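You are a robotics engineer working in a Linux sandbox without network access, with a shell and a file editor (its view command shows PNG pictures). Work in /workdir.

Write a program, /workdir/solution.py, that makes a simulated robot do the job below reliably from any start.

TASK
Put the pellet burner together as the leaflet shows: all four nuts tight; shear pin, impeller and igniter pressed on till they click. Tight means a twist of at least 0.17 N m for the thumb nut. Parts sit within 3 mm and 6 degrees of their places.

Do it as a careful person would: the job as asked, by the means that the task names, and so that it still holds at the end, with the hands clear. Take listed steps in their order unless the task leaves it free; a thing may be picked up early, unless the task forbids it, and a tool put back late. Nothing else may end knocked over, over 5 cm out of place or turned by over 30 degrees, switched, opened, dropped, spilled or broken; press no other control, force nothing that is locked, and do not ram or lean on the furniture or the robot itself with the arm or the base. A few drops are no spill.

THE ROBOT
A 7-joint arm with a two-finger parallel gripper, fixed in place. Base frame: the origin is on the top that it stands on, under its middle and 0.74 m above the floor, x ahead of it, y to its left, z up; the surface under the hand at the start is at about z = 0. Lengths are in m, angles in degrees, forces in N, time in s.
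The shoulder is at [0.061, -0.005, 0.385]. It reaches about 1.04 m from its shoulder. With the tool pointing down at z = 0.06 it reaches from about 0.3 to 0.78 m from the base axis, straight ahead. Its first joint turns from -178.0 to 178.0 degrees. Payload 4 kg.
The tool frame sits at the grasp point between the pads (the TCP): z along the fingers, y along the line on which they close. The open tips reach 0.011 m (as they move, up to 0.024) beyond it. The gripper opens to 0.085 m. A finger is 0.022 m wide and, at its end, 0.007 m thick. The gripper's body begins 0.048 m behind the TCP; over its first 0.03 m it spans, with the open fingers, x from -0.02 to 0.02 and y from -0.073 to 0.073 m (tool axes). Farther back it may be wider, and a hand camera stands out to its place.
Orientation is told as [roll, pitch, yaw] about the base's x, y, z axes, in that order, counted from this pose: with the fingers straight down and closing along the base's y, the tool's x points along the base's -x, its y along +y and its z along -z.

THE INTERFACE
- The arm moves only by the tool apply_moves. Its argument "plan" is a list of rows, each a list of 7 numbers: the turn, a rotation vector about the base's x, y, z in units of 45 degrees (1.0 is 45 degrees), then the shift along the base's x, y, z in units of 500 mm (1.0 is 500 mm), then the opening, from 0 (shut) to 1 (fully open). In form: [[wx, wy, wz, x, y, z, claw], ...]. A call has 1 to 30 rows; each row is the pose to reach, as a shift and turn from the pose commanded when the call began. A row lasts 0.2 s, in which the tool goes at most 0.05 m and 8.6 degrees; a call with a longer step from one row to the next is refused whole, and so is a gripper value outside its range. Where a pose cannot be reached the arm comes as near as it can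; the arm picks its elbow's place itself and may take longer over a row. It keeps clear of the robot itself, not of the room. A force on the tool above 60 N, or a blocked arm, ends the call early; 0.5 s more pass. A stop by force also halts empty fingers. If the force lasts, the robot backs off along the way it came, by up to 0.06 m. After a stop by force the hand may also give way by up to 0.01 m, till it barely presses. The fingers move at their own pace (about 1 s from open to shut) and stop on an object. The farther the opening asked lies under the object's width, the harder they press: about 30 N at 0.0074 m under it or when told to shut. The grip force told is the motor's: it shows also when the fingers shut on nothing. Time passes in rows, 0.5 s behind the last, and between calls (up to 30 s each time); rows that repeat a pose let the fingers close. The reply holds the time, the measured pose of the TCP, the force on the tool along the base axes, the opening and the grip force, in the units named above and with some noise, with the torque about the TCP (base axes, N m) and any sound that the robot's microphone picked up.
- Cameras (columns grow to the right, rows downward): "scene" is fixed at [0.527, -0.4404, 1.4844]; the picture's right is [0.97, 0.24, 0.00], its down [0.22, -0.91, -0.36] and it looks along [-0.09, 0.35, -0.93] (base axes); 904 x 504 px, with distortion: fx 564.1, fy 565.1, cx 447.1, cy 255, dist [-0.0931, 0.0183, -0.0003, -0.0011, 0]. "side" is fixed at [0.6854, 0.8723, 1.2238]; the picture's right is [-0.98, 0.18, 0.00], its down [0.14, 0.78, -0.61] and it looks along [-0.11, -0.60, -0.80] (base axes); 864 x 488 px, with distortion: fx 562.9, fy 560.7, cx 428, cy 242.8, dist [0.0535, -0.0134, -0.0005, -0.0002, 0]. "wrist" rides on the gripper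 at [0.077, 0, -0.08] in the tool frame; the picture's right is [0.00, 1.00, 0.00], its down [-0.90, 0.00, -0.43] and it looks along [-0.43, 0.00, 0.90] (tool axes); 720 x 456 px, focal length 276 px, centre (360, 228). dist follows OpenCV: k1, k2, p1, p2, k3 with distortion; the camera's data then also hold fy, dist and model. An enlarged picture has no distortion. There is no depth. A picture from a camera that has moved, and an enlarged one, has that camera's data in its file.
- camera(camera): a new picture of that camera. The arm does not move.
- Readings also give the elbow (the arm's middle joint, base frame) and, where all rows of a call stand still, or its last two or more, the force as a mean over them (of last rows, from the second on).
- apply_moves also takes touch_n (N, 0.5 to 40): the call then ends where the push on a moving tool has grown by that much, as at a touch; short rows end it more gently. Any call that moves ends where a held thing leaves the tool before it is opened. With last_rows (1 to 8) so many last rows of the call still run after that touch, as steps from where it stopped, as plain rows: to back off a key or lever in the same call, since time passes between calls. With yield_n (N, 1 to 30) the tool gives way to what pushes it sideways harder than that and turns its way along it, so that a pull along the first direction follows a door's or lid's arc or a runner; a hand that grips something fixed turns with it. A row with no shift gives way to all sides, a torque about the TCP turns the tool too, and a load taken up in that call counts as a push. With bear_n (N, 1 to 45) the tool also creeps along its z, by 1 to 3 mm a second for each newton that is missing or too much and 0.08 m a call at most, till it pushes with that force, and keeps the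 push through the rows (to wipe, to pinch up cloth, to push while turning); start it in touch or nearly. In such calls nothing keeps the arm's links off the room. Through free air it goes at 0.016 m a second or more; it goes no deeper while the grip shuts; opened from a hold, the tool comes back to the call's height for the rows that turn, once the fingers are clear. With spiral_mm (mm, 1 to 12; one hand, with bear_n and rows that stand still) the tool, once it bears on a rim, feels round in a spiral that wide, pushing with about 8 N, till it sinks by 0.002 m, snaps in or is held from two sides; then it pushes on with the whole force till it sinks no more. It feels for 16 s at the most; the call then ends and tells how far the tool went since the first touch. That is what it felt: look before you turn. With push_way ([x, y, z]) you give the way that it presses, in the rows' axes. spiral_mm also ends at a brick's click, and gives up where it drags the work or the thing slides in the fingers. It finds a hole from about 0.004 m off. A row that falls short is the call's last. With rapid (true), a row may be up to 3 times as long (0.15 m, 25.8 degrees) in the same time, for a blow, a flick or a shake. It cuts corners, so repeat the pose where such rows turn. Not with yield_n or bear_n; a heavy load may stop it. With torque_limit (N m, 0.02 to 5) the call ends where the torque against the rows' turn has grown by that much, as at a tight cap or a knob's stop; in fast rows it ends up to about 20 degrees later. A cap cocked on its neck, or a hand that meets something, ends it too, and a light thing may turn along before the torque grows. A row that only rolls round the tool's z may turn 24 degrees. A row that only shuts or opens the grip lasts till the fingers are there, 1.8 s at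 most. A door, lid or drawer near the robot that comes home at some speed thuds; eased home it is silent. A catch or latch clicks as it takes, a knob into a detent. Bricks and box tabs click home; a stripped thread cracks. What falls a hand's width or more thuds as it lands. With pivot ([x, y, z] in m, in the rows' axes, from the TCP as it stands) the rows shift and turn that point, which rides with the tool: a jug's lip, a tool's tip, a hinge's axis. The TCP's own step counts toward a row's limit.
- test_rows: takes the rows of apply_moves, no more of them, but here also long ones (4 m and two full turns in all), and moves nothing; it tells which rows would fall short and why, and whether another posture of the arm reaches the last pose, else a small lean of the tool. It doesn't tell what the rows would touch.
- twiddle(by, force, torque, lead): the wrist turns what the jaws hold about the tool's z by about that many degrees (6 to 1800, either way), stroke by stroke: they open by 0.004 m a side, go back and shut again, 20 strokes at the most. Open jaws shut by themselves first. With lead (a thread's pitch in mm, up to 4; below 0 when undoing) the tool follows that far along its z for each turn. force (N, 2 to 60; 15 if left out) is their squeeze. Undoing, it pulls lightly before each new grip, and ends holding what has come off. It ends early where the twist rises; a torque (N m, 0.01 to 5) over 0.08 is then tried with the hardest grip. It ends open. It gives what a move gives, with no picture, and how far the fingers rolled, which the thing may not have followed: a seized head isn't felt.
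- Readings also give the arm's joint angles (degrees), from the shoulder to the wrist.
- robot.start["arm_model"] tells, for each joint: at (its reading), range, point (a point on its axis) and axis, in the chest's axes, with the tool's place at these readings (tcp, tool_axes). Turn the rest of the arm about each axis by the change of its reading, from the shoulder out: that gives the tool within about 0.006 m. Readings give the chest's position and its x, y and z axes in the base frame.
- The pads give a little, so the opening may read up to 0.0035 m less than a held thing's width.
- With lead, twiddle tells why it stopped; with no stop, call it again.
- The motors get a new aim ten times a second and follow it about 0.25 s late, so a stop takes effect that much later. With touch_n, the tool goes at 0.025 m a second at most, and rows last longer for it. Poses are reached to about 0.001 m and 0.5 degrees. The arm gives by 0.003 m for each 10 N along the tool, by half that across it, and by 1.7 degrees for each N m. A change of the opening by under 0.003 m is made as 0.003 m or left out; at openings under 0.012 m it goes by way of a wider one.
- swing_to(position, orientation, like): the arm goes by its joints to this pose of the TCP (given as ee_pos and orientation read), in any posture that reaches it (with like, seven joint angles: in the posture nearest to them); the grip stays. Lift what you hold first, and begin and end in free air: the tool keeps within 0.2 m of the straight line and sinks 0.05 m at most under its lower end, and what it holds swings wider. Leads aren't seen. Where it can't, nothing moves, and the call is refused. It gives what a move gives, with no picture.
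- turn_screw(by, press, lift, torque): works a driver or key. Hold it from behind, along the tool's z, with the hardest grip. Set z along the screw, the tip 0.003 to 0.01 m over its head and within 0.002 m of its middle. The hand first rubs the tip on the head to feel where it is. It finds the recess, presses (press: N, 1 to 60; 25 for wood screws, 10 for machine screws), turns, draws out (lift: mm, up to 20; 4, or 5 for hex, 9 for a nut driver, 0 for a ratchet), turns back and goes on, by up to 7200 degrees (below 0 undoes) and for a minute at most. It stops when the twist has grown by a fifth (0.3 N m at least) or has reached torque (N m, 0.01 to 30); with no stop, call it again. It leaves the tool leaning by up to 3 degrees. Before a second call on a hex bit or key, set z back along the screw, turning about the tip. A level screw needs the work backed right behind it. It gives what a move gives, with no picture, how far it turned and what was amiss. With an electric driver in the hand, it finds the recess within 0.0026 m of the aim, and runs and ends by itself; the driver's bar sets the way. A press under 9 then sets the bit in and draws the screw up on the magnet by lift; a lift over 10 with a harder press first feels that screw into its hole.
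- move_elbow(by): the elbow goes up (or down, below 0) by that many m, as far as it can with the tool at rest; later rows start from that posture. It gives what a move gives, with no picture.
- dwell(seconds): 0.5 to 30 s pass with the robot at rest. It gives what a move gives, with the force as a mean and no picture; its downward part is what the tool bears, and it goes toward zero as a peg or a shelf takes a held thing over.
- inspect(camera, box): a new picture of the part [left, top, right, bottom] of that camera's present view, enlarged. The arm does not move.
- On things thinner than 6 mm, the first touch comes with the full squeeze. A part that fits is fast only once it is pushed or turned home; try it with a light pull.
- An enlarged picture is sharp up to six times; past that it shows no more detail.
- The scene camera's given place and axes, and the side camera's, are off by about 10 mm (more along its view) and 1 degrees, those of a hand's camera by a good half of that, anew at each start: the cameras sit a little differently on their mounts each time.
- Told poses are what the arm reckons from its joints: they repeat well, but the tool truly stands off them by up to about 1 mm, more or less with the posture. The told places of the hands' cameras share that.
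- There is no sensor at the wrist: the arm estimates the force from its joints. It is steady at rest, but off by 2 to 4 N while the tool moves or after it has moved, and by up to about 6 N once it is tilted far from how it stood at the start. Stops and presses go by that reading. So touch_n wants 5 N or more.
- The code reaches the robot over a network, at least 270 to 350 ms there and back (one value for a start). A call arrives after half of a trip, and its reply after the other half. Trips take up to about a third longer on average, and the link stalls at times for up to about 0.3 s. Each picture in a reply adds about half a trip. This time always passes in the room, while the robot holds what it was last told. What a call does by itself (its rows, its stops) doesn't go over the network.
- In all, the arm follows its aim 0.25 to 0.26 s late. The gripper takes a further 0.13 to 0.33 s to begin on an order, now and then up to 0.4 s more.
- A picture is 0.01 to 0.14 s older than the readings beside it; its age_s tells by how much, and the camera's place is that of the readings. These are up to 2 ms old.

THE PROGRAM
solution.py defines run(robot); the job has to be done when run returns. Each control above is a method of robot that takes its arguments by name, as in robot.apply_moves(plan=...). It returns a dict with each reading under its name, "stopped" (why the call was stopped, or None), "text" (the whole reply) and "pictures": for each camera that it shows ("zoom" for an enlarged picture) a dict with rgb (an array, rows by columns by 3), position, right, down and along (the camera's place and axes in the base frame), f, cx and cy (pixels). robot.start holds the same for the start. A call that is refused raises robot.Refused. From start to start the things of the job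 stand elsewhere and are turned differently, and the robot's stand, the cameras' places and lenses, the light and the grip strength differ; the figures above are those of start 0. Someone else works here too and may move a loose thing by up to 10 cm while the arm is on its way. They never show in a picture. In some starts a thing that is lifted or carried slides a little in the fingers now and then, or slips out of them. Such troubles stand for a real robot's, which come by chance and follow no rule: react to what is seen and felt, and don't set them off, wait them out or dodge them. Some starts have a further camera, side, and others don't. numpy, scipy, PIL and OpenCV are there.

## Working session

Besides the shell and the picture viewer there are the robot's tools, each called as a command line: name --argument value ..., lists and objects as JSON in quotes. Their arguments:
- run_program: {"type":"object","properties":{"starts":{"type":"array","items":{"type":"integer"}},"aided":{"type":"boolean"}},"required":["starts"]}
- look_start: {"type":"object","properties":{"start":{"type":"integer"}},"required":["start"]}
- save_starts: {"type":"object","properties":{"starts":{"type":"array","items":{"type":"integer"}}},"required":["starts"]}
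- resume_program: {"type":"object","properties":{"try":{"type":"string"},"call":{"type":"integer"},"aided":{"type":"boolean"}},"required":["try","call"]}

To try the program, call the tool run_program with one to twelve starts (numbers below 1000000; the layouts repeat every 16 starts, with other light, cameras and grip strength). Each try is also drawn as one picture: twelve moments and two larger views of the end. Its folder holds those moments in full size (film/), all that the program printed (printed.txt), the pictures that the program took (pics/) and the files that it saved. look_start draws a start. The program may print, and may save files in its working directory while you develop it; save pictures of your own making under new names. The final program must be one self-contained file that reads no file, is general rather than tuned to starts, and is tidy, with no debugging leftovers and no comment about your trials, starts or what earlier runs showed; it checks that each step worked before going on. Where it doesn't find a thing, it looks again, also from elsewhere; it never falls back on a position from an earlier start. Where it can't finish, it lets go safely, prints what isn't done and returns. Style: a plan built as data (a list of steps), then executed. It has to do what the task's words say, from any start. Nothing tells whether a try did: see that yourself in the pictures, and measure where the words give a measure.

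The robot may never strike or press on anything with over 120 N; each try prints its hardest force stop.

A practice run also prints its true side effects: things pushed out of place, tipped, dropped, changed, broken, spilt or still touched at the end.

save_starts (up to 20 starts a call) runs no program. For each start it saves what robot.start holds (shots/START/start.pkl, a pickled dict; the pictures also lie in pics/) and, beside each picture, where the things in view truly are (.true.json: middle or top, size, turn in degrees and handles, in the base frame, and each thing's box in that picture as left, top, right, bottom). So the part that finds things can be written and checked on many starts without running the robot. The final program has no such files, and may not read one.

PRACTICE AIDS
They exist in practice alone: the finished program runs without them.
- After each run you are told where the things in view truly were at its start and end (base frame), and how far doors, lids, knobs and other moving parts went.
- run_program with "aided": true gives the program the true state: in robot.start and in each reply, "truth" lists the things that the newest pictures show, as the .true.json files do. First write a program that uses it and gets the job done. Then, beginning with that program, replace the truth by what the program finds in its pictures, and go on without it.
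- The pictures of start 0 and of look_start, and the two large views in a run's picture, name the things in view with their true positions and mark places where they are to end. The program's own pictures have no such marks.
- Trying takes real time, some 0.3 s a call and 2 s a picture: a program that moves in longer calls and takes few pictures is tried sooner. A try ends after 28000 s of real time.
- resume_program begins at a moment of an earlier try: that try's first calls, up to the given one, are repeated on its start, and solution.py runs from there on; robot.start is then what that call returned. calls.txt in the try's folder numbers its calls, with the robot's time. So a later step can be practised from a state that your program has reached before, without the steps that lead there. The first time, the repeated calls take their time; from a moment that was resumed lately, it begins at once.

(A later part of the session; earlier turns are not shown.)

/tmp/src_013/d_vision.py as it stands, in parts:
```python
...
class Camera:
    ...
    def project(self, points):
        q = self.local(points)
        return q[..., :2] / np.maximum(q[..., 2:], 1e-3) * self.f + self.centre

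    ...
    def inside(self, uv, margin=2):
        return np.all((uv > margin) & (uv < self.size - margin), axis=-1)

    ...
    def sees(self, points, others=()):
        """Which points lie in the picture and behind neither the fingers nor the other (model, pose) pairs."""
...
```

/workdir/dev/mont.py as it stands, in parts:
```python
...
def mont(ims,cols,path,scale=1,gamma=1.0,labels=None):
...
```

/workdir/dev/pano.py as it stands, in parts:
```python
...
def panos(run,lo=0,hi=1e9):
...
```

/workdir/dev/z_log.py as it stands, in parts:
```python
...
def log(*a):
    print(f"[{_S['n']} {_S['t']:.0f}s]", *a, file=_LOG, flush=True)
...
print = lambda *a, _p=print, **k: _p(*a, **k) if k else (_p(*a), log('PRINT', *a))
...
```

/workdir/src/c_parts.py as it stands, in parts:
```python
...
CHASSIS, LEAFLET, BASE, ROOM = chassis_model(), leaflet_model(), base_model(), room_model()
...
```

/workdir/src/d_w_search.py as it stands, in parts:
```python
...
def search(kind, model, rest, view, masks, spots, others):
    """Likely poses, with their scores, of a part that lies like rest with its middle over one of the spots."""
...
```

```bash
cd /workdir && cat dev/z_log.py && cat dev/lg.sh && ls runs | tail -14 && ls runs/019_start20 | head -20
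```

```text
import resource, time, traceback, pickle
np.set_printoptions(precision=2, suppress=True, linewidth=200)
_LOG = open('log.txt', 'w')
_NAMES = {'fire pot': 'pot', 'flame spreader': 'spreader', 'combustion fan': 'fan', 'fan guard': 'guard', 'auger motor': 'motor', 'nylon bearing': 'bearing', 'auger': 'auger', 'auger cover': 'cover', 'pellet funnel': 'funnel', 'thumb nut': 'nut', 'cooling impeller': 'impeller', 'igniter rod': 'igniter', 'shear pin': 'pin'}
_S = dict(n=0, pic=0, truth=[], t=0)
def log(*a):
    print(f"[{_S['n']} {_S['t']:.0f}s]", *a, file=_LOG, flush=True)
def _show(T):
    r = turn_of(pose(yaw=-yaw_of(T)) @ T)
    return f"({T[0,3]*1e3:.1f} {T[1,3]*1e3:.1f} {T[2,3]*1e3:.1f} | {np.round(r[:2] if abs(r[2]) < 0.1 else r, 1)} {yaw_of(T):.1f})"
def _diff(A, B): return f"d{(A[:3,3]-B[:3,3])*1e3} r{turn_of(A@inverse(B))}"
def _vs(thing):
    c = [t for t in _S['truth'] if _NAMES.get(t['name']) == thing.kind.name]
    if not c: return ''
    t = min(c, key=lambda t: np.linalg.norm(thing.middle - t['centre']))
    return f"vs-truth {(thing.middle - t['centre'])*1e3} yaw {wrap(yaw_of(thing.pose)-t['yaw'], thing.kind.period or 1):.0f} tilt {t['tilt']}"
class _Robot:
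    def __init__(s, r): s.r, s.start, s.Refused = r, r.start, r.Refused
    def __getattr__(s, name):
        def f(**kw):
            _S['n'] += 1
            try: rep = getattr(s.r, name)(**kw)
            except s.Refused as e:
                _S['n'] -= 1; log('REFUSED', name, str(e)[:300]); raise
            if rep.get('truth'): _S['truth'] = rep['truth']['things'] if isinstance(rep['truth'], dict) else rep['truth']
            if 't' in rep: _S['t'] = rep['t']
            if 'ee_pos' in rep:
                opts = {k: v for k, v in kw.items() if k not in ('plan', 'position', 'orientation', 'like')}
                extra = [l for l in rep['text'].split('\n') if l.split(':')[0] not in ('t', 'ee_pos', 'orientation', 'force', 'moment', 'grip_width', 'grip_force', 'joint angles', 'elbow', 'chest position', 'chest axes', 'truth', "joints allow a turn about the tool's z of") and l.strip()]
                log('   .', name, len(kw.get('plan', [])) or '', opts or '', 'p', (np.array(rep['ee_pos']) * 1e3).round(1), 'F', np.round(rep['force'], 0), 'Mz %.2f' % rep['moment'][2], 'w %.1f' % (rep['grip_width'] * 1e3), 'g %.0f' % rep['grip_force'], 'q', np.round(rep['joint angles']).astype(int), 'STOP' if rep['stopped'] else '', ' | '.join(extra).replace('; the commanded pose now lies on the row\'s line, as far along as the tool got', '').replace('the force on the tool changed by as much as was asked', 'touch')[:600])
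            return rep
        return f
def _wrap(cls, name, after=None, before=None):
    old = getattr(cls, name)
    def new(self, *a, **k):
        t0 = time.process_time()
        b = before(self, *a, **k) if before else None
        try: r = old(self, *a, **k)
        except Trouble as e:
            raise
        if after: log(name, after(self, r, b, *a, **k), '' if time.process_time() - t0 < 2 else 'cpu %.0f' % (time.process_time() - t0))
        return r
    setattr(cls, name, new)
_wrap(Scout, 'set_up', lambda s, r, b: f"{_show(s.bench.chassis)} mount {s.hand.mount[:3,3]*1e3} {turn_of(s.hand.mount)}")
_wrap(Scout, 'survey', lambda s, r, b, *a: f"stations {len(s.stations)} " + ' '.join(f"{t.kind.name}:{t.score:.2f}" for t in s.bench.things))
_wrap(Scout, 'look_round', lambda s, r, b, t: str(t*1e3))
_wrap(Scout, 'refit', lambda s, r, b, t, *a: f"{t.kind.name} {r:.2f} {_show(t.pose)} {_diff(t.pose, b)} {_vs(t)}", lambda s, t, *a: t.pose)
_wrap(Fitter, 'choose', lambda s, r, b: f"== {s.step.part} " + (f"hold {_show(r[1].coming @ inverse(pose(rotation=FINGERS_DOWN)))} w {r[1].width*1e3:.0f} cost {r[1].cost:.1f} open {r[2]*1e3:.0f}" if r else 'NONE'))
_wrap(Fitter, 'gauge', lambda s, r, b, v: f"{_diff(s.hand.in_hand, b)} m {np.round(match(*s.hand.load.body, [v], s.bench.bodies([s.hand.load])), 2)} {_vs(s.hand.load)}", lambda s, v: s.hand.in_hand)
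_wrap(Fitter, 'sight_seat', lambda s, r, b, v: f"{_diff(s.seat(), b)} mouth {(s.mouth()-s.seat())[:2,3]*1e3} m {np.round(match(CHASSIS, s.bench.chassis, v, [t.body for t in s.bench.things]), 2)}", lambda s, v: s.seat())
_wrap(Fitter, 'sink', lambda s, r, b, by, *a: f"by {by:.1f} -> {s.height_of(s.hand.load):.1f} off {(s.hand.load.pose - s.seat())[:2,3]*1e3}")
_wrap(Fitter, 'check', lambda s, r, b, t, th: f"sits {t.kind.name} {t.score:.2f} {_show(inverse(s.bench.chassis) @ t.pose)} {_diff(t.pose, s.seated_like(t))} {_vs(t)}")
_wrap(Fitter, 'push_clear', lambda s, r, b, t: '')
def _snap(s):
    h = s.hand
    if h.load: return
    d = dict(chassis=h.bench.chassis, leaflet=h.bench.leaflet, things=[(t.kind.name, t.pose, t.seated) for t in h.bench.things], mount=h.mount, offset=h.offset,
             in_stand=s.scout.in_stand, kin=dict(h.kinematics.__dict__), opening=h.opening)
    pickle.dump(d, open(f"snap_{_S['n']}.pkl", 'wb')); log('FIT', s.step.part, 'snap', _S['n'])
_wrap(Fitter, 'fit', None, _snap)
_wrap(Fitter, 'screw_down', lambda s, r, b, t: _vs(t))
_wrap(Fitter, 'press_home', lambda s, r, b, t: '')
_wrap(Fitter, 'lay_aside', lambda s, r, b: '')
print = lambda *a, _p=print, **k: _p(*a, **k) if k else (_p(*a), log('PRINT', *a))
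_run = run
def run(robot):
    try: _run(_Robot(robot))
    except Exception:
        log(traceback.format_exc()); print(traceback.format_exc()[-600:])
    log('END rss', resource.getrusage(0).ru_maxrss // 1000, 'cpu', int(time.process_time()))
#!/bin/bash
# lg.sh run start [grep -v pattern]: the log without the call lines
grep -v '^\[[0-9]* [0-9]*s\]    \. ' /workdir/runs/$1_start$2/log.txt | cut -c1-${3:-190}
018_start4
018_start7
019_start17
019_start18
019_start19
019_start20
019_start22
019_start23
019_start25
019_start27
019_start28
019_start29
019_start30
019_start31
calls.txt
film
film.png
log.txt
pics
printed.txt
snap_101.pkl
snap_124.pkl
snap_135.pkl
snap_290.pkl
snap_304.pkl
snap_308.pkl
snap_439.pkl
snap_54.pkl
snap_575.pkl
snap_600.pkl
snap_730.pkl
snap_78.pkl
snap_789.pkl
snap_810.pkl
```

```bash
cd /workdir && for k in 19 20 22 23 25 27 28 29 30 31; do echo "== $k snaps: $(grep -c -i 'heard: snap' runs/019_start$k/log.txt) crack: $(grep -c -i crack runs/019_start$k/log.txt) rides: $(grep -c 'rides_over.*True' runs/019_start$k/log.txt)"; cat runs/019_start$k/printed.txt | cut -c1-150 | tail -12; done
```

```text
== 19 snaps: 3 crack: 0 rides: 0
auger: a swing was stopped: the held thing left the tool; the commanded pose is now the measured one
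auger: the auger needs another hold
The burner is put together.
== 20 snaps: 3 crack: 0 rides: 0
nut: the fingers did not close on the nut
nut: the nut was not where it had been
nut: the nut needs another hold
nut: the nut has left the fingers
bearing: the bearing does not go in
The burner is put together.
== 22 snaps: 3 crack: 0 rides: 0
nut: the nut needs another hold
The burner is put together.
== 23 snaps: 3 crack: 0 rides: 0
The burner is put together.
== 25 snaps: 3 crack: 0 rides: 0
nut: the fingers did not close on the nut
nut: the nut was not where it had been
bearing: the bearing does not go in
The burner is put together.
== 27 snaps: 3 crack: 0 rides: 0
pot: the fingers did not close on the pot
pot: the pot was not where it had been
bearing: the bearing does not go in
spreader: the spreader does not go in
spreader: the spreader does not go in
The burner is put together.
== 28 snaps: 3 crack: 0 rides: 0
The burner is put together.
== 29 snaps: 3 crack: 0 rides: 0
The burner is put together.
== 30 snaps: 3 crack: 0 rides: 0
The burner is put together.
== 31 snaps: 3 crack: 0 rides: 0
The burner is put together.
```

```bash
cd /workdir && for k in 20 25 27; do echo "=== $k"; awk '/FIT bearing/{f=1} /FIT motor/{f=0} f' runs/019_start$k/log.txt | grep -v '    \. ' | cut -c1-170 | head -40; done
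```

```text
=== 20
[730 1432s] FIT bearing snap 730
[730 1432s] choose == bearing hold (-0.0 -4.0 36.0 | [ -0. -12.] 90.0) w 12 cost 1.3 open 26 
[737 1443s] refit bearing 1.17 (449.6 204.8 -0.1 | [0.  0.2] 128.6) d[-0.75 -0.57 -0.43] r[-0.16  0.15 -1.17] vs-truth [ 0.57 -1.14 -0.31] yaw -0 tilt 0 
[742 1452s] gauge d[-0.88 -0.2  -0.19] r[ 0.16 -0.35 -0.26] m [0.64 0.72] vs-truth [ 0.07 -1.47 -0.6 ] yaw 1 tilt 0 
[747 1461s] gauge d[ 0.11 -0.11 -0.28] r[-0.19 -0.32  0.08] m [0.63 0.72] vs-truth [ 0.48 -0.95 -0.76] yaw 0 tilt 0 
[748 1461s] sight_seat d[ 1.17  0.46 -0.1 ] r[ 0.    0.   -0.12] mouth [0. 0.] m [0.78 0.29] 
[750 1464s] sink by 11.9 -> 7.0 off [-0.22 -0.07] 
[753 1466s] gauge d[ 0.32  0.01 -0.23] r[-0.01  1.07  0.02] m [0.61 0.72] vs-truth [ 0.22 -0.96 -0.28] yaw 0 tilt 0 
[754 1466s] sight_seat d[-0.02 -0.2  -0.04] r[0.   0.   0.01] mouth [0. 0.] m [0.73 0.29] 
[757 1471s] sink by 11.9 -> 7.3 off [ 0.3  -0.27] 
[760 1473s] gauge d[ 0.2  -0.01 -0.15] r[-0.06  0.44  0.05] m [0.6  0.73] vs-truth [-0.24 -0.02  0.1 ] yaw 0 tilt 1 
[761 1473s] sight_seat d[ 0.03  0.34 -0.04] r[0.   0.   0.02] mouth [0. 0.] m [0.73 0.28] 
[766 1480s] sink by 11.9 -> 7.2 off [-1.02 -0.26] 
[769 1482s] gauge d[ 0.06  0.01 -0.08] r[-0.1   0.03  0.04] m [0.62 0.73] vs-truth [ 0.54 -0.24 -0.14] yaw 0 tilt 1 
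[770 1482s] sight_seat d[ 0.31 -0.19  0.41] r[0.   0.   0.01] mouth [0. 0.] m [0.71 0.28] 
[772 1485s] sink by 12.1 -> 7.6 off [0.34 0.84] 
[773 1486s] PRINT bearing: the bearing does not go in
[776 1492s] gauge d[ 0.05  0.03 -0.08] r[ 0.01 -0.05  0.03] m [0.63 0.73] vs-truth [ 0.09 -0.98  0.44] yaw 0 tilt 1 
[777 1492s] sight_seat d[-0.38 -0.2  -0.12] r[ 0.    0.   -0.08] mouth [0. 0.] m [0.76 0.28] 
[779 1496s] sink by 11.0 -> 7.8 off [ 0.12 -1.08] 
[782 1498s] gauge d[ 0.03 -0.03 -0.03] r[-0.04  0.06  0.06] m [0.62 0.73] vs-truth [0.09 0.07 0.7 ] yaw -0 tilt 1 
[783 1498s] sight_seat d[ 0.04  0.28 -0.07] r[0.   0.   0.02] mouth [0. 0.] m [0.71 0.27] 
[786 1503s] sink by 11.9 -> 0.8 off [0.43 0.06] 
[789 1506s] check sits bearing 1.16 (-63.4 -17.2 0.2 | [-0.2  0. ] -179.6) d[ 0.27 -0.28  0.16] r[ 0.  -0.2  0. ] vs-truth [ 0.03 -1.07  0.09] yaw 0 tilt 0 
=== 25
[849 1654s] FIT bearing snap 849
[849 1654s] choose == bearing hold (-0.0 -4.0 36.0 | [ -0. -12.] 90.0) w 12 cost 1.3 open 26 
[856 1666s] refit bearing 1.13 (451.0 354.5 0.0 | [0.4 0. ] 170.7) d[ 0.11 -0.75  0.01] r[-0.46  0.22 -0.25] vs-truth [-1.03  0.55 -0.16] yaw -0 tilt 0 
[861 1675s] gauge d[-2.02 -0.23  0.76] r[ 0.58 -0.03  1.63] m [0.72 0.6 ] vs-truth [-1.85 -1.09 -0.51] yaw -2 tilt 0 
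[866 1684s] gauge d[ 0.32  0.2  -0.25] r[-0.04  0.18 -0.2 ] m [0.6  0.61] vs-truth [-1.52  0.32  0.03] yaw -1 tilt 0 
[867 1684s] sight_seat d[-0.02 -0.16  0.24] r[0.   0.   0.02] mouth [0. 0.] m [0.75 0.27] 
[872 1691s] sink by 12.3 -> 6.9 off [-0.48  0.17] 
[875 1693s] gauge d[ 0.23  0.08 -0.11] r[ 0.05  1.1  -0.18] m [0.68 0.61] vs-truth [-1.34  0.01 -0.04] yaw -2 tilt 1 
[876 1693s] sight_seat d[-0.02  0.11  0.03] r[0.   0.   0.03] mouth [0. 0.] m [0.74 0.27] 
[878 1697s] sink by 11.5 -> 7.2 off [1.07 0.24] 
[881 1699s] gauge d[ 0.12  0.02 -0.2 ] r[ 0.03  0.14 -0.18] m [0.71 0.61] vs-truth [-1.51  0.28 -0.13] yaw -2 tilt 1 
[882 1699s] sight_seat d[0.   0.16 0.06] r[ 0.    0.   -0.03] mouth [0. 0.] m [0.72 0.27] 
[885 1703s] sink by 12.4 -> 7.2 off [-0.79 -0.16] 
[888 1705s] gauge d[ 0.11 -0.01 -0.13] r[ 0.    0.08 -0.18] m [0.67 0.62] vs-truth [-1.2   0.1   0.23] yaw -1 tilt 1 
[889 1705s] sight_seat d[ 0.13 -0.07 -0.08] r[ 0.    0.   -0.02] mouth [0. 0.] m [0.78 0.26] 
[894 1712s] sink by 11.4 -> 7.7 off [0.28 0.26] 
[895 1712s] PRINT bearing: the bearing does not go in
[898 1718s] gauge d[ 0.02  0.04 -0.04] r[-0.03 -0.01 -0.06] m [0.7  0.63] vs-truth [-1.39  0.19 -0.16] yaw -1 tilt 1 
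[899 1718s] sight_seat d[ 0.02 -0.08 -0.09] r[0.   0.   0.01] mouth [0. 0.] m [0.78 0.27] 
[901 1722s] sink by 12.0 -> 7.4 off [-0.17 -0.78] 
[904 1724s] gauge d[ 0.03  0.05 -0.03] r[-0.03  0.03 -0.05] m [0.66 0.63] vs-truth [-1.14  0.6  -0.48] yaw -1 tilt 1 
[905 1724s] sight_seat d[-0.05  0.05 -0.22] r[0. 0. 0.] mouth [0. 0.] m [0.76 0.26] 
[910 1731s] sink by 11.8 -> 0.6 off [-0.17  0.28] 
[913 1733s] check sits bearing 1.10 (-63.9 -16.9 0.9 | [-0.2 -0.4] -179.3) d[0.56 0.2  0.95] r[ 0.46 -0.25  0.  ] vs-truth [ 0.03 -0.23  0.58] yaw -0 tilt 0 
=== 27
[780 1473s] FIT bearing snap 780
[780 1473s] choose == bearing hold (-0.0 -0.6 34.6 | [-0. -2.] 90.0) w 12 cost 0.5 open 26 
[786 1485s] refit bearing 1.14 (363.7 222.7 0.2 | [0.3 0.1] 52.7) d[ 0.59 -0.16  0.11] r[0.04 0.65 0.37] vs-truth [-1.25 -0.28 -0.03] yaw -0 tilt 0 
[791 1494s] gauge d[-1.47 -0.02  0.12] r[ 0.08 -0.48  0.11] m [0.63 0.64] vs-truth [-1.08  0.34 -0.09] yaw 0 tilt 0 
[796 1506s] gauge d[ 0.03 -0.23  0.15] r[ 0.1   0.54 -0.06] m [0.62 0.64] vs-truth [-1.71  0.2   0.26] yaw -0 tilt 1 
[797 1506s] sight_seat d[-0.21  0.01 -0.37] r[0.   0.   0.03] mouth [0. 0.] m [0.56 0.29] 
[802 1513s] sink by 12.2 -> 7.1 off [0.08 0.43] 
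[805 1515s] gauge d[ 0.06 -0.04  0.14] r[-0.11  0.79  0.15] m [0.63 0.64] vs-truth [-1.57  0.06 -0.41] yaw -0 tilt 0 
[806 1515s] sight_seat d[ 0.14 -0.01  0.12] r[ 0.    0.   -0.01] mouth [0. 0.] m [0.54 0.29] 
[808 1519s] sink by 12.1 -> 7.4 off [1.28 0.66] 
[811 1521s] gauge d[0.12 0.02 0.09] r[-0.15  1.06 -0.02] m [0.68 0.64] vs-truth [-1.29 -0.81 -0.48] yaw -0 tilt 1 
[812 1521s] sight_seat d[ 0.08 -0.01  0.11] r[ 0.    0.   -0.01] mouth [0. 0.] m [0.56 0.29] 
[814 1525s] sink by 11.9 -> 7.5 off [-0.59 -0.31] 
[817 1527s] gauge d[ 0.02 -0.    0.03] r[0.03 0.05 0.03] m [0.66 0.64] vs-truth [-1.62  0.32 -0.65] yaw -0 tilt 2 
[818 1527s] sight_seat d[ 0.09  0.18 -0.19] r[ 0.  0. -0.] mouth [0. 0.] m [0.54 0.3 ] 
[820 1530s] sink by 11.9 -> 7.4 off [-0.26  0.62] 
[821 1531s] PRINT bearing: the bearing does not go in
[825 1546s] gauge d[ 0.1   0.   -0.06] r[-0.02  0.07  0.02] m [0.69 0.64] vs-truth [-0.62  0.66 -0.62] yaw -0 tilt 1 
[826 1546s] sight_seat d[-1.21 -1.73  0.17] r[ 0.    0.   -0.14] mouth [0. 0.] m [0.76 0.32] 
[828 1550s] sink by 11.8 -> 7.4 off [-0.77  0.48] 
[831 1552s] gauge d[ 0.03  0.07 -0.05] r[-0.11 -0.01  0.04] m [0.7  0.64] vs-truth [-0.5  -0.12 -0.13] yaw -0 tilt 2 
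[832 1552s] sight_seat d[ 0.03 -0.19  0.02] r[0. 0. 0.] mouth [0. 0.] m [0.8  0.32] 
[837 1560s] sink by 12.1 -> 0.3 off [-0.18  0.25] 
[840 1562s] check sits bearing 1.18 (-63.9 -18.0 0.3 | [0.4 0.1] -0.2) d[-0.53 -0.2   0.32] r[ 0.31 -0.2  -0.  ] vs-truth [-0.88 -0.26  0.18] yaw -1 tilt 0 
```

```bash
cd /workdir && cat > dev/entries.py <<'E'
import re, sys, glob, numpy as np, collections
runs = sys.argv[2:]
part = sys.argv[1]
tab = collections.defaultdict(list)
for d in sorted(sum((glob.glob(f'/workdir/runs/{r}_start*') for r in runs), [])):
    yaw = None; cur = None; seq = []
    for l in open(d + '/log.txt'):
        m = re.search(r'set_up \(.*\] (-?[\d.]+)\)', l)
        if m: yaw = np.radians(float(m.group(1)))
        m = re.search(r'FIT (\w+)', l)
        if m: cur = m.group(1)
        m = re.search(r'sink by (-?[\d.]+) -> (-?[\d.]+) off \[\s*(\S+)\s+(\S+?)\s*\]', l)
        if m and abs(float(m.group(3))) < 10:
            x, y = float(m.group(3)), float(m.group(4))
            c, s = np.cos(yaw), np.sin(yaw)
            tab[d.split('/')[-1], cur].append(f"{float(m.group(2)):.1f}({c*x+s*y:+.1f},{-s*x+c*y:+.1f})")
        m = re.search(r'check sits (\w+) \S+ \((\S+) (\S+) (\S+)', l)
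        if m: tab[d.split('/')[-1], cur].append(f"=> {m.group(2)} {m.group(3)} {m.group(4)}")
for (d, p), v in tab.items():
    if p == part or part == 'all' and len([x for x in v if '=>' not in x]) > (4 if p == 'nut' else 2 if p == 'pin' else 1): print(d, p, ' '.join(v))
E
python dev/entries.py bearing 016 017 018 019; echo; python dev/entries.py all 017 018 019 | grep -v bearing | cut -c1-260
```

```text
016_start10 bearing 0.7(-0.7,-0.3) => -64.4 -17.5 -0.1
016_start3 bearing 0.9(-0.0,-0.2) => -63.2 -16.9 1.0
016_start5 bearing 6.9(-0.0,+0.4) 7.2(+0.2,+0.4) 0.1(+0.1,-0.9) => -63.3 -17.1 1.0
016_start8 bearing 7.7(-0.3,-0.4) 7.3(+1.5,-0.7) 0.6(-1.0,+0.4) => -64.0 -17.3 0.4 => -63.7 -18.0 -0.4
017_start0 bearing 7.9(-0.3,+0.8) 7.3(+0.0,+0.9) 6.3(-0.2,-1.2) -0.0(-0.9,-0.4) => -64.3 -17.3 -0.0
017_start10 bearing 0.2(-0.1,+0.3) => -64.1 -18.0 0.2
017_start5 bearing 7.1(+0.4,-0.2) 7.0(-0.2,+1.0) 0.4(-0.4,-0.5) => -63.6 -16.9 0.7
017_start6 bearing 0.1(+0.0,-0.1) => -63.8 -17.2 -0.2
017_start8 bearing 0.7(-0.1,+0.8) => -63.9 -16.8 0.2
017_start9 bearing 6.9(+0.0,+0.4) 7.0(-0.0,+0.3) 6.7(-0.2,-0.5) 0.8(-0.9,+0.1) => -64.5 -16.9 0.2
019_start19 bearing 0.7(+0.4,+0.2) => -63.6 -16.9 0.3 => -64.4 -16.9 -1.0
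019_start20 bearing 7.0(+0.1,-0.2) 7.3(+0.3,+0.3) 7.2(+0.3,-1.0) 7.6(-0.8,+0.3) 7.8(+1.1,+0.1) 0.8(-0.1,+0.4) => -63.4 -17.2 0.2
019_start22 bearing 0.5(-0.5,-0.6) => -64.0 -17.6 -0.3
019_start23 bearing 7.1(-0.0,+0.0) 7.1(+0.4,+1.3) 0.1(+0.0,-1.2) => -63.9 -16.8 1.0
019_start25 bearing 6.9(-0.2,-0.5) 7.2(-0.2,+1.1) 7.2(+0.2,-0.8) 7.7(-0.3,+0.3) 7.4(+0.8,-0.2) 0.6(-0.3,-0.2) => -63.9 -16.9 0.9
019_start27 bearing 7.1(-0.3,+0.4) 7.4(+0.4,+1.4) 7.5(-0.2,-0.6) 7.4(-0.6,+0.2) 7.4(-0.9,-0.2) 0.3(-0.3,+0.0) => -63.9 -18.0 0.3
019_start28 bearing 6.7(-0.7,+0.7) 6.9(+0.2,+0.9) -0.2(-0.0,-0.9) => -63.1 -16.8 1.7
019_start29 bearing 0.2(-0.5,-0.5) => -64.0 -16.5 1.3
019_start30 bearing 0.4(+0.1,+0.3) => -63.9 -16.9 0.5
019_start31 bearing 6.9(+0.1,+0.7) 7.4(-0.1,+0.6) -0.0(+0.1,-1.0) => -63.5 -16.9 0.8

017_start6 cover 8.6(-0.7,+0.5) 8.1(-0.5,-0.8) 0.4(-0.2,+0.9) => 12.2 -16.9 0.1
017_start8 cover 8.1(-0.1,+0.3) 8.1(+0.8,+0.2) 8.4(-0.3,-0.1) 1.0(-0.7,+0.8) => 11.4 -17.1 0.6
017_start9 auger 14.1(+0.2,-0.6) 4.2(-0.8,+1.1) => -103.3 -16.3 18.8
019_start18 pot 18.5(+1.7,-0.1) 0.5(+0.9,+0.4) => 112.5 -16.7 -44.7
019_start23 impeller 11.8(-0.4,+0.8) 11.4(-0.3,+1.3) 0.8(+0.4,-1.0)
019_start27 spreader 8.9(-0.6,+1.1) 9.0(-1.2,+0.5) 9.1(+0.9,-0.8) 9.3(-1.3,-0.6) 6.3(-1.2,+0.2) 12.5(-0.9,+1.8) 13.4(+0.9,-1.5) 12.1(-1.6,+2.3) 0.0(-0.1,+0.4) => 113.1 -17.2 5.4 => 113.1 -17.0 5.9
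019_start30 nut 4.9(-0.1,-0.2) => -44.4 36.0 38.0 => -44.4 36.1 33.2 5.3(-0.0,+0.1) => 4.4 85.3 38.2 => 4.1 85.5 33.2 13.2(+0.1,+0.2) 4.8(+1.2,+0.6) => 112.4 44.5 7.7 => 112.0 44.9 3.0 5.8(-0.5,+0.4) => 112.0 -79.8 8.3 => 112.2 -79.9 3.5
019_start31 impeller 11.9(-0.7,+0.5) 11.8(+0.2,+0.7) 1.3(-0.1,-0.4)
019_start31 spreader 6.9(+0.0,+1.0) 7.1(+1.1,+0.1) 0.4(-0.6,-0.7) => 113.0 -19.0 5.4 => 112.8 -19.1 5.4
```

```bash
cd /workdir && cat dev/pano.py dev/snap.py dev/fallen.py && sed -n 1,200p dev/lib.py | head -80 && dev/lg.sh 019 17 | head -20
```

```text
import sys; sys.path.insert(0,'/workdir/dev')
from joint import *
def panos(run,lo=0,hi=1e9):
    mount,ch=runmount(run); pm=picmap(run); out=[]; ks=sorted(pm); i=0
    while i+3<len(ks):
        if ks[i+3]==ks[i]+3 and lo<=ks[i]<=hi:
            P=[loadpic(pm[k]) for k in ks[i:i+4]]
            if all(abs(p['f']-2*WRIST_F)<2 for p in P):
                out.append((ks[i],View({**P[0],'rgb':np.vstack([np.hstack([P[0]['rgb'],P[1]['rgb']]),np.hstack([P[2]['rgb'],P[3]['rgb']])])},mount,0.085))); i+=4; continue
        i+=1
    return ch,out
if __name__=='__main__':
    ch,V=panos('019_start17'); K=KINDS['nut']; b=Bench(None,ch); ims=[]
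    for c in ([0.148,-0.398],[0.212,-0.468],[0.257,-0.626],[0.345,-0.613]):
        row=[]
        for n,v in V:
            p=np.r_[c,0.012]
            if not v.sees(p[None],b.furniture())[0] or np.linalg.norm((p-v.eye)[:2])>0.55: continue
            tab=apply(b.table,grid(.6,.4,0,step=.03)); tab=tab[v.inside(v.project(tab),5)]
            masks=colour_masks(v,tab); f=search(K,K.model,K.rests[0],v,masks,p*[1,1,0]+grid(.02,.02,0,step=.004),b.furniture())
            row.append((n,round(max([s for s,T in f],default=0),2)))
        print(c,row)
    print([(n,v.eye.round(2)) for n,v in V])
    mont([cv2.resize(v.rgb,None,fx=.45,fy=.45,interpolation=cv2.INTER_AREA) for n,v in V[:6]],2,'/tmp/m.png',1,1)
from lib import *
def restore(run,n):
    d=pickle.load(open(f'/workdir/runs/{run}/snap_{n}.pkl','rb'))
    kin=Kinematics.__new__(Kinematics); kin.__dict__.update(d['kin'])
    b=Bench(kin,d['chassis']); b.leaflet=d['leaflet']; b.things=[Thing(KINDS[k],T,1,s) for k,T,s in d['things']]
    h=Hand.__new__(Hand); h.bench=b; h.kinematics=kin; h.load=None; h.mount=d['mount']; h.width=h.opening=d['opening']
    q=[l for l in open(f'/workdir/runs/{run}/log.txt') if ' q [' in l and int(l[1:].split()[0])<=n][-1]
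    h.aim=h.tool=kin.forward(np.array(re.search(r' q \[([^\]]*)\]',q)[1].split(),float))[0]
    s=Scout(h); s.bench=b; s.in_stand=d['in_stand']
    return h,s
from plan import *
def case(a):
    name,ri,k,seed=a; rng=np.random.default_rng(seed); b,h=world(k); t0=time.time()
    for step in PLAN:
        f=Fitter(h,step)
        if not b.named(step.part): return f'{name} {k} missing'
        th=b.named(step.part)[0]
        if step.part==name: break
        th.pose=f.seat(); th.seated=inverse(b.chassis)@th.pose
    if name=='nut': b.things=[t for t in b.things if t.kind.name!='nut' or t is th]
    rest=th.kind.rests[ri]; at=th.middle*[1,1,0]
    for _ in range(300):
        T=pose(at+np.r_[rng.normal(0,.03,2),0],yaw=rng.uniform(0,360))@shifted(rest,-apply(rest,th.kind.model.middle)*[1,1,0])
        if free_round(b,th,T)>0.001: break
    th.pose=T; fr=free_round(b,th,T)
    try: s=do(b,f)[0]
    except Trouble as e: s='TROUBLE '+str(e)
    return f'{name:9s} rest {ri} {tilt_of(rest):3.0f} k {k:2d} seed {seed} free {fr*1e3:2.0f} {time.time()-t0:3.0f}s {s}'
if __name__=='__main__':
    names=sys.argv[3:] or ['nut','pin','igniter','funnel','bearing','impeller','spreader','cover','motor','pot','fan']
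    n,procs=int(sys.argv[1]),int(sys.argv[2]); rng=np.random.default_rng(1)
    jobs=[(name,ri,int(rng.integers(16)),int(rng.integers(1000))) for name in names for ri,r in enumerate(KINDS[name].rests) if tilt_of(r)>5 for _ in range(n)]
    from multiprocessing import Pool
    for r in Pool(procs).imap(case,jobs): print(r,flush=True)
import pickle,sys,glob,time,json,os
for f in sorted(glob.glob('/workdir/src/[a-y]_*.py')): exec(compile(open(f).read(),f,'exec'))
from mont import mont
np.set_printoptions(precision=3,suppress=True,linewidth=170)
def draw(view,items,gamma=0.75,others=()):
    im=(255*(view.rgb/255.)**gamma).astype(np.uint8)
    for k,(model,T) in enumerate(items):
        pts,_=outline(model,T,view,3*view.pixel(apply(T,model.middle)),others)
        for u in view.project(apply(T,pts)): im[int(u[1]),int(u[0])]=[(0,255,0),(255,0,255),(255,255,0)][k%3]
    return im
def show(T): return f"({T[0,3]*1e3:.2f} {T[1,3]*1e3:.2f} {T[2,3]*1e3:.2f} | {np.round(turn_of(pose(yaw=-yaw_of(T))@T)[:2],2)} yaw {yaw_of(T):.2f})"
import re
def loadpic(png):
    d=json.load(open(png[:-4]+'.json')); d['rgb']=cv2.imread(png)[:,:,::-1].copy(); return d
def runpics(folder):
    return [(os.path.basename(p)[:-4],loadpic(p)) for p in sorted(glob.glob(folder+'/pics/*.png')) if not os.path.basename(p).startswith('000')]
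def surveydir(k): return sorted(glob.glob(f'/workdir/runs/00[678]_start{k}'))[-1]
def truth(k):
    out=[]
    for f in sorted(glob.glob(f'/workdir/shots/{k}/pics/*.true.json')):
        for t in json.load(open(f))['things']:
            if not any(o['name']==t['name'] and o['centre']==t['centre'] for o in out): out.append(t)
    return out
def mosaics(k):
    """survey views emulated as 2x mosaics"""
    cal=pickle.load(open('/workdir/dev/cal.pkl','rb')); P=[p for n,p in runpics(surveydir(k))]; out=[]
    for s in range(4):
        full=dict(P[5*s]); im=cv2.resize(full['rgb'],None,fx=2,fy=2,interpolation=cv2.INTER_CUBIC)
        for t in P[5*s+1:5*s+5]:
            z=2*full['f']/t['f']; A=np.array([[z,0,2*full['cx']-z*t['cx']+0.5*z-0.5],[0,z,2*full['cy']-z*t['cy']+0.5*z-0.5]])
            w=cv2.warpAffine(t['rgb'],A,(1440,912),flags=cv2.INTER_LINEAR); m=cv2.warpAffine(np.full((456,720),255,np.uint8),A,(1440,912))>254
            im[m]=w[m]
        full.update(rgb=im,f=2*full['f'],cx=2*full['cx'],cy=2*full['cy']); out.append(View(full,cal[k][1],0.085))
    return cal[k][0],out
def runmount(run):
    l=[x for x in open(f'/workdir/runs/{run}/log.txt') if 'set_up' in x][0]
    m=re.findall(r'\[([^\]]*)\]',l.split('mount')[1]); c=re.search(r'\((\S+) (\S+) \S+ \| \[.*?\] (\S+)\)',l).groups()
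    return pose(np.array(m[0].split(),float)*MM,turn(np.array(m[1].split(),float))),pose([float(c[0])*MM,float(c[1])*MM,0.06],yaw=float(c[2]))
[12 32s] set_up (296.4 -79.5 60.0 | [0. 0.] -89.9) mount [ -2.75   1.39 -11.63] [-0.41  0.42 -0.24] 
[48 99s] refit auger 1.08 (426.1 -107.8 25.0 | [0.7 3.6] -68.4) d[ 5.6  -3.22  9.01] r[ 3.65  0.65 -1.89] vs-truth [-1.11  0.75  0.88] yaw -0 tilt 4 
[54 115s] refit nut 0.11 (695.9 513.9 0.3 | [ 0.1 -0. ] 1.1) d[0. 0. 0.] r[0. 0. 0.] vs-truth [547.91 911.89  -0.2 ] yaw 0 tilt 0 
[124 210s] refit nut 0.09 (697.5 522.9 12.2 | [ 122.6   10.3 -121.9] -43.3) d[0. 0. 0.] r[0. 0. 0.] vs-truth [539.9  927.29   0.1 ] yaw -0 tilt 0 
[127 216s] refit nut 0.19 (727.2 507.3 12.3 | [ 8.3 89.6 -8.3] -90.8) d[0. 0. 0.] r[0. 0. 0.] vs-truth [576.89 894.07   0.31] yaw 0 tilt 0 
[129 219s] refit nut 0.17 (718.5 493.4 6.1 | [ 0.1 64.7] 157.2) d[0. 0. 0.] r[0. 0. 0.] vs-truth [560.96 895.49  -0.95] yaw 0 tilt 0 
[129 219s] PRINT Stopped, as not found: nut. Not fitted: fan, pot, guard, nut, nut, nut, nut, bearing, motor, auger, pin, impeller, cover, igniter, spreader, funnel.
[130 223s] END rss 374 cpu 36
```

```bash
cd /workdir/dev && cat > glare.py <<'E'
from pano import *
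ch,V=panos('019_start17'); ims=[]
for n,v in V:
    p=np.array([0.148,-0.398,0.012]); uv=v.project(p)
    if v.inside(uv,40):
        x,y=uv.astype(int); ims.append(cv2.resize(v.rgb[y-40:y+40,x-40:x+40],None,fx=3,fy=3,interpolation=cv2.INTER_CUBIC))
        print(n,v.eye.round(2),uv.round(),v.rgb[y-3,x],v.rgb[y+30,x+30], v.sees(p[None],[(BASE,np.eye(4))]))
mont(ims,4,'/tmp/m.png',1,1)
E
python glare.py
```

```text
16 [-0.16 -0.39  0.6 ] [458. 594.] [50 47 45] [48 45 43] [False]
22 [ 0.29 -0.39  0.6 ] [834. 515.] [254 254 254] [186 148 120] [ True]
28 [ 0.61 -0.2   0.6 ] [1040.  796.] [38 35 31] [34 32 29] [False]
61 [-0.23 -0.51  0.6 ] [457. 716.] [41 37 36] [45 40 37] [False]
67 [ 0.22 -0.43  0.6 ] [769. 499.] [255 254 239] [187 148 119] [ True]
73 [ 0.51 -0.37  0.6 ] [950. 696.] [54 48 42] [52 45 42] [False]
79 [0.64 0.21 0.58] [1023.  828.] [41 38 34] [42 38 36] [False]
93 [-0.09 -0.43  0.6 ] [509. 552.] [251 205 106] [160 130 109] [False]
99 [ 0.35 -0.5   0.6 ] [834. 636.] [255 254 255] [199 161 131] [ True]
105 [ 0.35 -0.35  0.6 ] [894. 541.] [255 253 254] [57 50 44] [ True]
```

View /tmp/m.png

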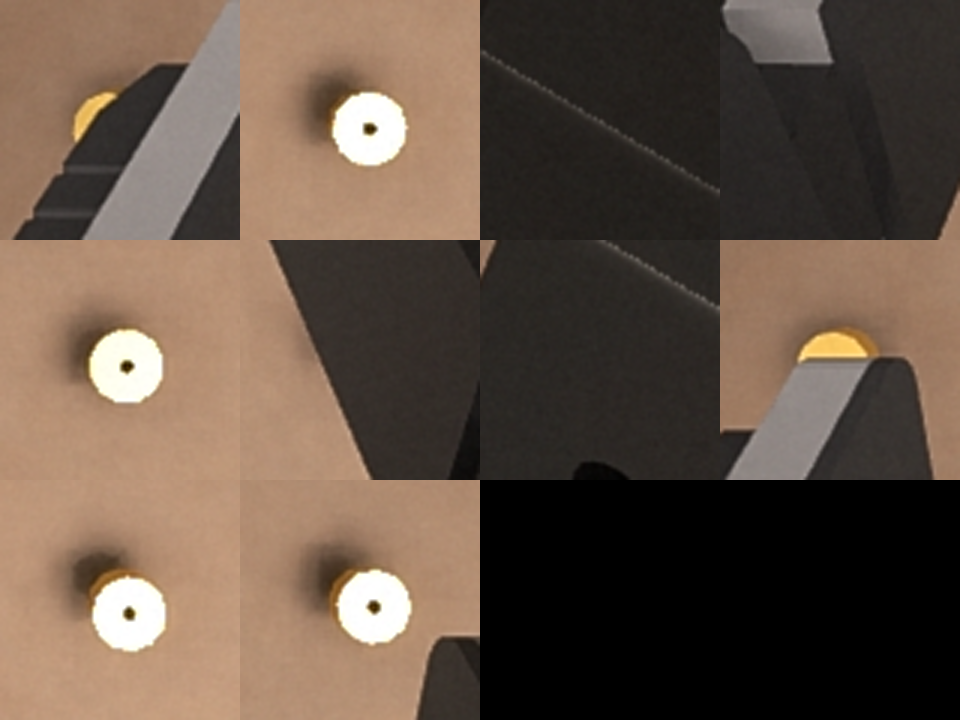

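```bash
cd /workdir && dev/lg.sh 019 18 175 | sed -n 1,75p | cut -c1-175
```

```text
[12 33s] set_up (337.6 12.2 60.0 | [0. 0.] -44.9) mount [-4.35 -0.69 -3.77] [0.37 0.17 0.02] 
[46 99s] refit auger 1.22 (536.0 64.5 19.4 | [13.5 -0.6] 132.3) d[-1.78  2.11  3.18] r[-9.14  9.8   0.23] vs-truth [ 0.3  -0.33  1.26] yaw 0 tilt 15 
[49 106s] refit bearing 1.15 (36.6 235.0 -0.1 | [-0.2 -0. ] 11.6) d[-0.09  0.19 -0.23] r[-0.03  0.17  0.75] vs-truth [-0.39  0.08 -0.25] yaw -0 tilt 0 
[49 106s] survey stations 5 nut:1.13 nut:1.11 fan:1.11 nut:1.07 stand:1.01 igniter:1.00 pin:1.00 funnel:1.01 nut:1.00 spreader:1.00 cover:0.99 motor:0.98 guard:0.97 rest:0.96 
[49 106s] FIT fan snap 49
[49 106s] choose == fan hold (2.7 -0.0 28.8 | [  0. -12.] 180.0) w 60 cost 1.0 open 74 
[53 114s] refit fan 0.05 (143.2 264.6 -0.2 | [-0.2  0.4] 37.1) d[0. 0. 0.] r[0. 0. 0.] vs-truth [33.24 75.65 -0.65] yaw -16 tilt 0 
[60 119s] refit cover 1.02 (107.2 364.6 -0.5 | [-0.2 -0.6] 56.7) d[-0.05 -0.14  0.04] r[ 0.32 -0.09 -0.01] vs-truth [-0.03 -0.55 -1.11] yaw -0 tilt 0 
[60 119s] refit guard 1.02 (-3.4 298.8 0.0 | [0.1 0.1] 54.5) d[ 0.29 -0.42  0.47] r[ 0.2  -0.7  -0.01] vs-truth [-0.44 -1.17 -0.59] yaw 0 tilt 0 
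[60 119s] refit impeller 1.01 (313.2 272.2 0.1 | [-0.1  0.1] 20.8) d[ 0.04 -0.27  0.17] r[-0.18  0.3  -0.16] vs-truth [ 0.2  -0.78  0.04] yaw -0 tilt 0 
[60 119s] refit bearing 0.99 (36.4 234.5 0.0 | [-0.1 -0.3] 11.8) d[-0.2  -0.55  0.08] r[ 0.14 -0.25  0.17] vs-truth [-0.64 -0.5  -0.17] yaw -0 tilt 0 
[63 126s] refit fan 0.46 (329.0 160.3 30.8 | [124.7  -7.2 122.8] 55.3) d[0. 0. 0.] r[0. 0. 0.] vs-truth [227.31 -19.24  17.56] yaw 2 tilt 0 
[66 132s] refit fan 0.35 (118.6 201.6 30.4 | [ 75.7 -64.7  74.7] 136.2) d[0. 0. 0.] r[0. 0. 0.] vs-truth [15.95 22.84 17.33] yaw -7 tilt 0 
[69 137s] refit fan 0.38 (302.8 220.4 30.3 | [  3.6 -89.1   3.5] 37.6) d[0. 0. 0.] r[0. 0. 0.] vs-truth [183.48  22.98  17.52] yaw -15 tilt 0 
[75 147s] refit cover 1.03 (106.8 364.1 -0.1 | [-0.   0.2] 56.7) d[-0.34 -0.46  0.38] r[-0.54  0.57  0.04] vs-truth [-0.13 -0.79 -0.73] yaw -0 tilt 0 
[75 147s] refit guard 1.09 (-3.7 298.8 -0.0 | [0.3 0.5] 54.7) d[-0.21 -0.01 -0.01] r[-0.1   0.41  0.21] vs-truth [-0.63 -1.17 -0.6 ] yaw 1 tilt 0 
[75 147s] refit bearing 1.10 (36.5 234.6 0.0 | [ 0.1 -0.3] 11.7) d[ 0.03  0.06 -0.02] r[ 0.13  0.03 -0.06] vs-truth [-0.61 -0.48 -0.19] yaw -0 tilt 0 
[78 159s] refit fan 0.33 (131.8 217.0 29.5 | [ 16.2 -87.8  15.9] 20.7) d[0. 0. 0.] r[0. 0. 0.] vs-truth [12.33 19.66 16.78] yaw -32 tilt 0 
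[112 202s] survey stations 5 nut:1.13 nut:1.11 nut:1.07 stand:1.01 igniter:1.00 pin:1.00 funnel:1.01 nut:1.00 spreader:1.00 cover:1.03 motor:0.98 guard:1.09 rest:0.96 pot:0.86
[112 202s] look_round [143.24 264.65  12.35] cpu 16
[112 202s] PRINT fan: the fan was not where it had been
[112 202s] FIT fan snap 112
[112 202s] choose == fan NONE cpu 3
[116 223s] refit fan 0.83 (496.0 26.2 30.1 | [-19.8 -88.4 -19.8] 70.2) d[ 3.53 -5.64 -0.02] r[-0.78  0.49  0.02] vs-truth [ 377.06 -171.69   17.1 ] yaw 17 tilt 0 
[116 223s] choose == fan NONE cpu 3
[116 223s] PRINT fan: the fan can be neither held nor pushed
[116 223s] FIT fan snap 116
[116 223s] choose == fan NONE cpu 3
[119 243s] refit fan 0.84 (498.0 25.1 29.9 | [ 79.7 -61.9  79.6] -59.3) d[ 2.02 -1.1  -0.19] r[ 0.03  0.   -0.06] vs-truth [ 379.07 -172.78   16.91] yaw -22 tilt 0 
[119 243s] choose == fan NONE cpu 3
[119 243s] PRINT fan: the fan can be neither held nor pushed
[119 243s] FIT fan snap 119
[119 243s] choose == fan NONE cpu 3
[122 258s] refit fan 0.57 (498.0 25.1 29.9 | [ 79.7 -61.9  79.6] -59.3) d[0. 0. 0.] r[0. 0. 0.] vs-truth [ 379.07 -172.78   16.91] yaw -22 tilt 0 
[128 262s] refit nut 1.08 (573.3 -117.9 0.1 | [-0.2 -0. ] -6.4) d[ 0.27 -1.06  0.44] r[-0.28  0.18 -2.88] vs-truth [ 0.26  0.13 -0.42] yaw -0 tilt 0 
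[128 262s] refit nut 1.02 (511.7 -140.2 0.1 | [-0.1  0.1] 7.6) d[ 0.26 -1.12  0.33] r[-0.3   0.12  2.59] vs-truth [-0.28 -0.17 -0.41] yaw -0 tilt 0 
[128 262s] refit funnel 1.11 (638.5 -80.1 -0.3 | [0.2 0.1] 18.2) d[-0.02 -0.66  1.05] r[-0.09  0.85  0.35] vs-truth [-0.45 -0.18 -0.28] yaw 0 tilt 0 
[128 262s] refit rest 1.25 (447.8 142.1 -0.3 | [0.  0.4] -52.7) d[-1.16  0.64  0.07] r[0.61 0.09 0.06]  
[128 262s] refit auger 1.08 (535.8 64.7 18.9 | [15.1 -0.6] 132.3) d[-0.24  0.13 -0.47] r[-1.03  1.18 -0.  ] vs-truth [ 0.08 -0.17  0.83] yaw 0 tilt 15 
[134 272s] refit nut 0.78 (572.9 -120.3 0.0 | [-0.  -0.1] -7.1) d[-0.38 -2.42 -0.08] r[ 0.13 -0.1  -0.64] vs-truth [-0.15 -2.32 -0.5 ] yaw -0 tilt 0 
[134 272s] refit funnel 1.04 (637.1 -79.5 -0.6 | [0.3 0.5] 18.2) d[-1.34  0.66 -0.27] r[-0.    0.44 -0.04] vs-truth [-1.62  0.48 -0.56] yaw 0 tilt 0 
[134 272s] refit rest 1.23 (447.9 141.6 -0.0 | [0.  0.3] -52.8) d[ 0.12 -0.43  0.26] r[-0.08 -0.09 -0.13]  
[134 272s] refit auger 1.09 (535.6 64.0 19.3 | [12.3 -0.5] 132.1) d[-0.18 -0.66  0.38] r[ 1.79 -2.15 -0.16] vs-truth [ 0.03 -0.71  1.04] yaw 0 tilt 15 
[137 283s] refit fan 0.58 (496.8 23.5 29.7 | [ 61.  -74.2  61. ] -34.9) d[0. 0. 0.] r[0. 0. 0.] vs-truth [ 377.73 -174.25   16.71] yaw 2 tilt 0 
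[170 322s] survey stations 5 nut:0.78 nut:1.02 nut:1.07 stand:1.01 igniter:1.00 pin:1.00 funnel:1.04 nut:1.00 spreader:1.00 cover:1.03 motor:0.98 guard:1.09 rest:1.23 pot:0.86
[170 322s] look_round [489.07  16.22  29.91] cpu 13
[170 322s] choose == fan NONE cpu 3
[174 341s] refit fan 0.55 (492.5 31.6 30.3 | [127.9  -0.6 126.1] -134.5) d[0. 0. 0.] r[0. 0. 0.] vs-truth [ 373.62 -166.29   17.17] yaw -8 tilt 0 
[180 346s] refit nut 1.09 (573.3 -118.2 0.1 | [-0.2 -0.1] -8.0) d[0.42 2.16 0.09] r[-0.15  0.05 -0.93] vs-truth [ 0.28 -0.13 -0.41] yaw 0 tilt 0 
[180 346s] refit nut 1.02 (511.6 -140.6 0.1 | [-0.1  0.1] 8.5) d[-0.12 -0.36  0.01] r[-0.    0.01  0.91] vs-truth [-0.4  -0.53 -0.4 ] yaw -0 tilt 0 
[180 346s] refit funnel 1.11 (638.6 -80.3 -0.3 | [ 0.1 -0.1] 18.3) d[ 1.49 -0.87  0.34] r[-0.02 -0.64  0.08] vs-truth [-0.39 -0.38 -0.22] yaw 0 tilt 0 
[180 346s] refit rest 1.22 (447.6 142.0 -0.2 | [0.  0.4] -52.7) d[-0.26  0.35 -0.21] r[0.15 0.1  0.11]  
[180 346s] refit auger 1.08 (535.7 64.4 19.2 | [13.  -0.6] 132.2) d[ 0.09  0.4  -0.07] r[-0.46  0.59  0.06] vs-truth [ 0.05 -0.36  1.05] yaw 0 tilt 15 
[183 352s] refit fan 0.50 (515.4 -24.8 30.5 | [ 81.1 -60.7  80.1] 48.7) d[0. 0. 0.] r[0. 0. 0.] vs-truth [ 416.78 -219.26   17.43] yaw -4 tilt 0 
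[189 360s] refit nut 1.15 (573.3 -118.2 0.1 | [-0.1 -0. ] -7.9) d[-0.03 -0.01 -0.03] r[0.15 0.03 0.07] vs-truth [ 0.25 -0.16 -0.44] yaw 0 tilt 0 
[189 360s] refit funnel 1.04 (638.5 -80.6 -0.2 | [0.1 0.2] 18.1) d[-0.19 -0.23  0.06] r[-0.15  0.31 -0.16] vs-truth [-0.44 -0.55 -0.16] yaw 0 tilt 0 
[189 360s] refit rest 1.22 (447.9 142.0 0.0 | [0.  0.1] -52.8) d[ 0.31 -0.03  0.26] r[-0.25 -0.18 -0.11]  
[189 360s] refit auger 1.11 (535.7 64.4 18.8 | [12.4 -0.7] 132.2) d[ 0.   -0.04 -0.41] r[ 0.52 -0.37  0.01] vs-truth [ 0.04 -0.42  0.82] yaw 0 tilt 15 
[192 371s] refit fan 0.48 (525.9 -3.2 30.0 | [-73.4 -66.3 -72.8] 140.3) d[0. 0. 0.] r[0. 0. 0.] vs-truth [ 407.   -201.11   16.99] yaw -3 tilt 0 
[195 375s] refit fan 0.44 (484.2 39.7 30.2 | [-32.4 -85.7 -32.4] 83.6) d[0. 0. 0.] r[0. 0. 0.] vs-truth [ 364.82 -157.75   17.2 ] yaw 31 tilt 0 
[198 380s] refit fan 0.47 (355.8 169.5 30.2 | [ 78.6 -62.7  78.4] -65.1) d[0. 0. 0.] r[0. 0. 0.] vs-truth [235.84 -27.15  17.23] yaw -28 tilt 0 
[232 424s] survey stations 5 nut:1.15 nut:1.02 nut:1.07 stand:1.01 igniter:1.00 pin:1.00 funnel:1.04 nut:1.00 spreader:1.00 cover:1.03 motor:0.98 guard:1.09 rest:1.22 pot:0.86
[232 424s] look_round [483.62  22.71  30.17] cpu 17
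[232 424s] choose == fan hold (9.0 -0.0 22.3 | [ 0. 55.] -0.0) w 60 cost 3.7 open 62 cpu 2
[237 443s] refit fan 0.33 (345.7 142.9 29.7 | [ -3.8 -89.6  -3.8] -130.2) d[0. 0. 0.] r[0. 0. 0.] vs-truth [244.65 -37.25  16.79] yaw -3 tilt 0 
[244 451s] refit rest 1.19 (448.2 141.9 -0.5 | [ 0.2 -0.3] -52.7) d[ 0.3  -0.09 -0.53] r[-0.2  -0.43  0.15]  
[244 451s] refit impeller 0.93 (311.8 273.2 0.1 | [-0.   0.1] 20.9) d[-1.36  1.02  0.06] r[ 0.07 -0.01  0.08] vs-truth [-1.16  0.23  0.11] yaw -0 tilt 0 
[244 451s] refit auger 1.05 (535.8 64.6 19.0 | [13.3 -0.6] 132.2) d[0.17 0.21 0.25] r[-0.67  0.58  0.04] vs-truth [ 0.18 -0.23  0.91] yaw 0 tilt 15 
[250 463s] refit impeller 1.00 (312.3 272.7 0.0 | [-0.   0.1] 20.8) d[ 0.48 -0.56 -0.11] r[-0.01 -0.06 -0.1 ] vs-truth [-0.69 -0.33 -0.  ] yaw -0 tilt 0 
[250 463s] refit auger 0.94 (535.9 63.9 18.9 | [12.3 -0.7] 132.2) d[ 0.07 -0.72 -0.11] r[ 0.72 -0.68 -0.06] vs-truth [ 0.3  -0.91  0.91] yaw 0 tilt 15 
[250 463s] look_round [354.65 151.75  29.79] cpu 4
[250 463s] PRINT fan: the fan was not where it had been
[250 463s] FIT fan snap 250
[250 463s] choose == fan hold (21.8 -0.0 29.8 | [  0. -35.] 180.0) w 60 cost 3.6 open 74 
[256 481s] refit fan 0.98 (110.3 188.5 -0.0 | [-0.  0.] 53.6) d[1.33 0.25 0.75] r[-0.23 -0.3   0.04] vs-truth [ 0.26 -0.52 -0.41] yaw 1 tilt 0 
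```

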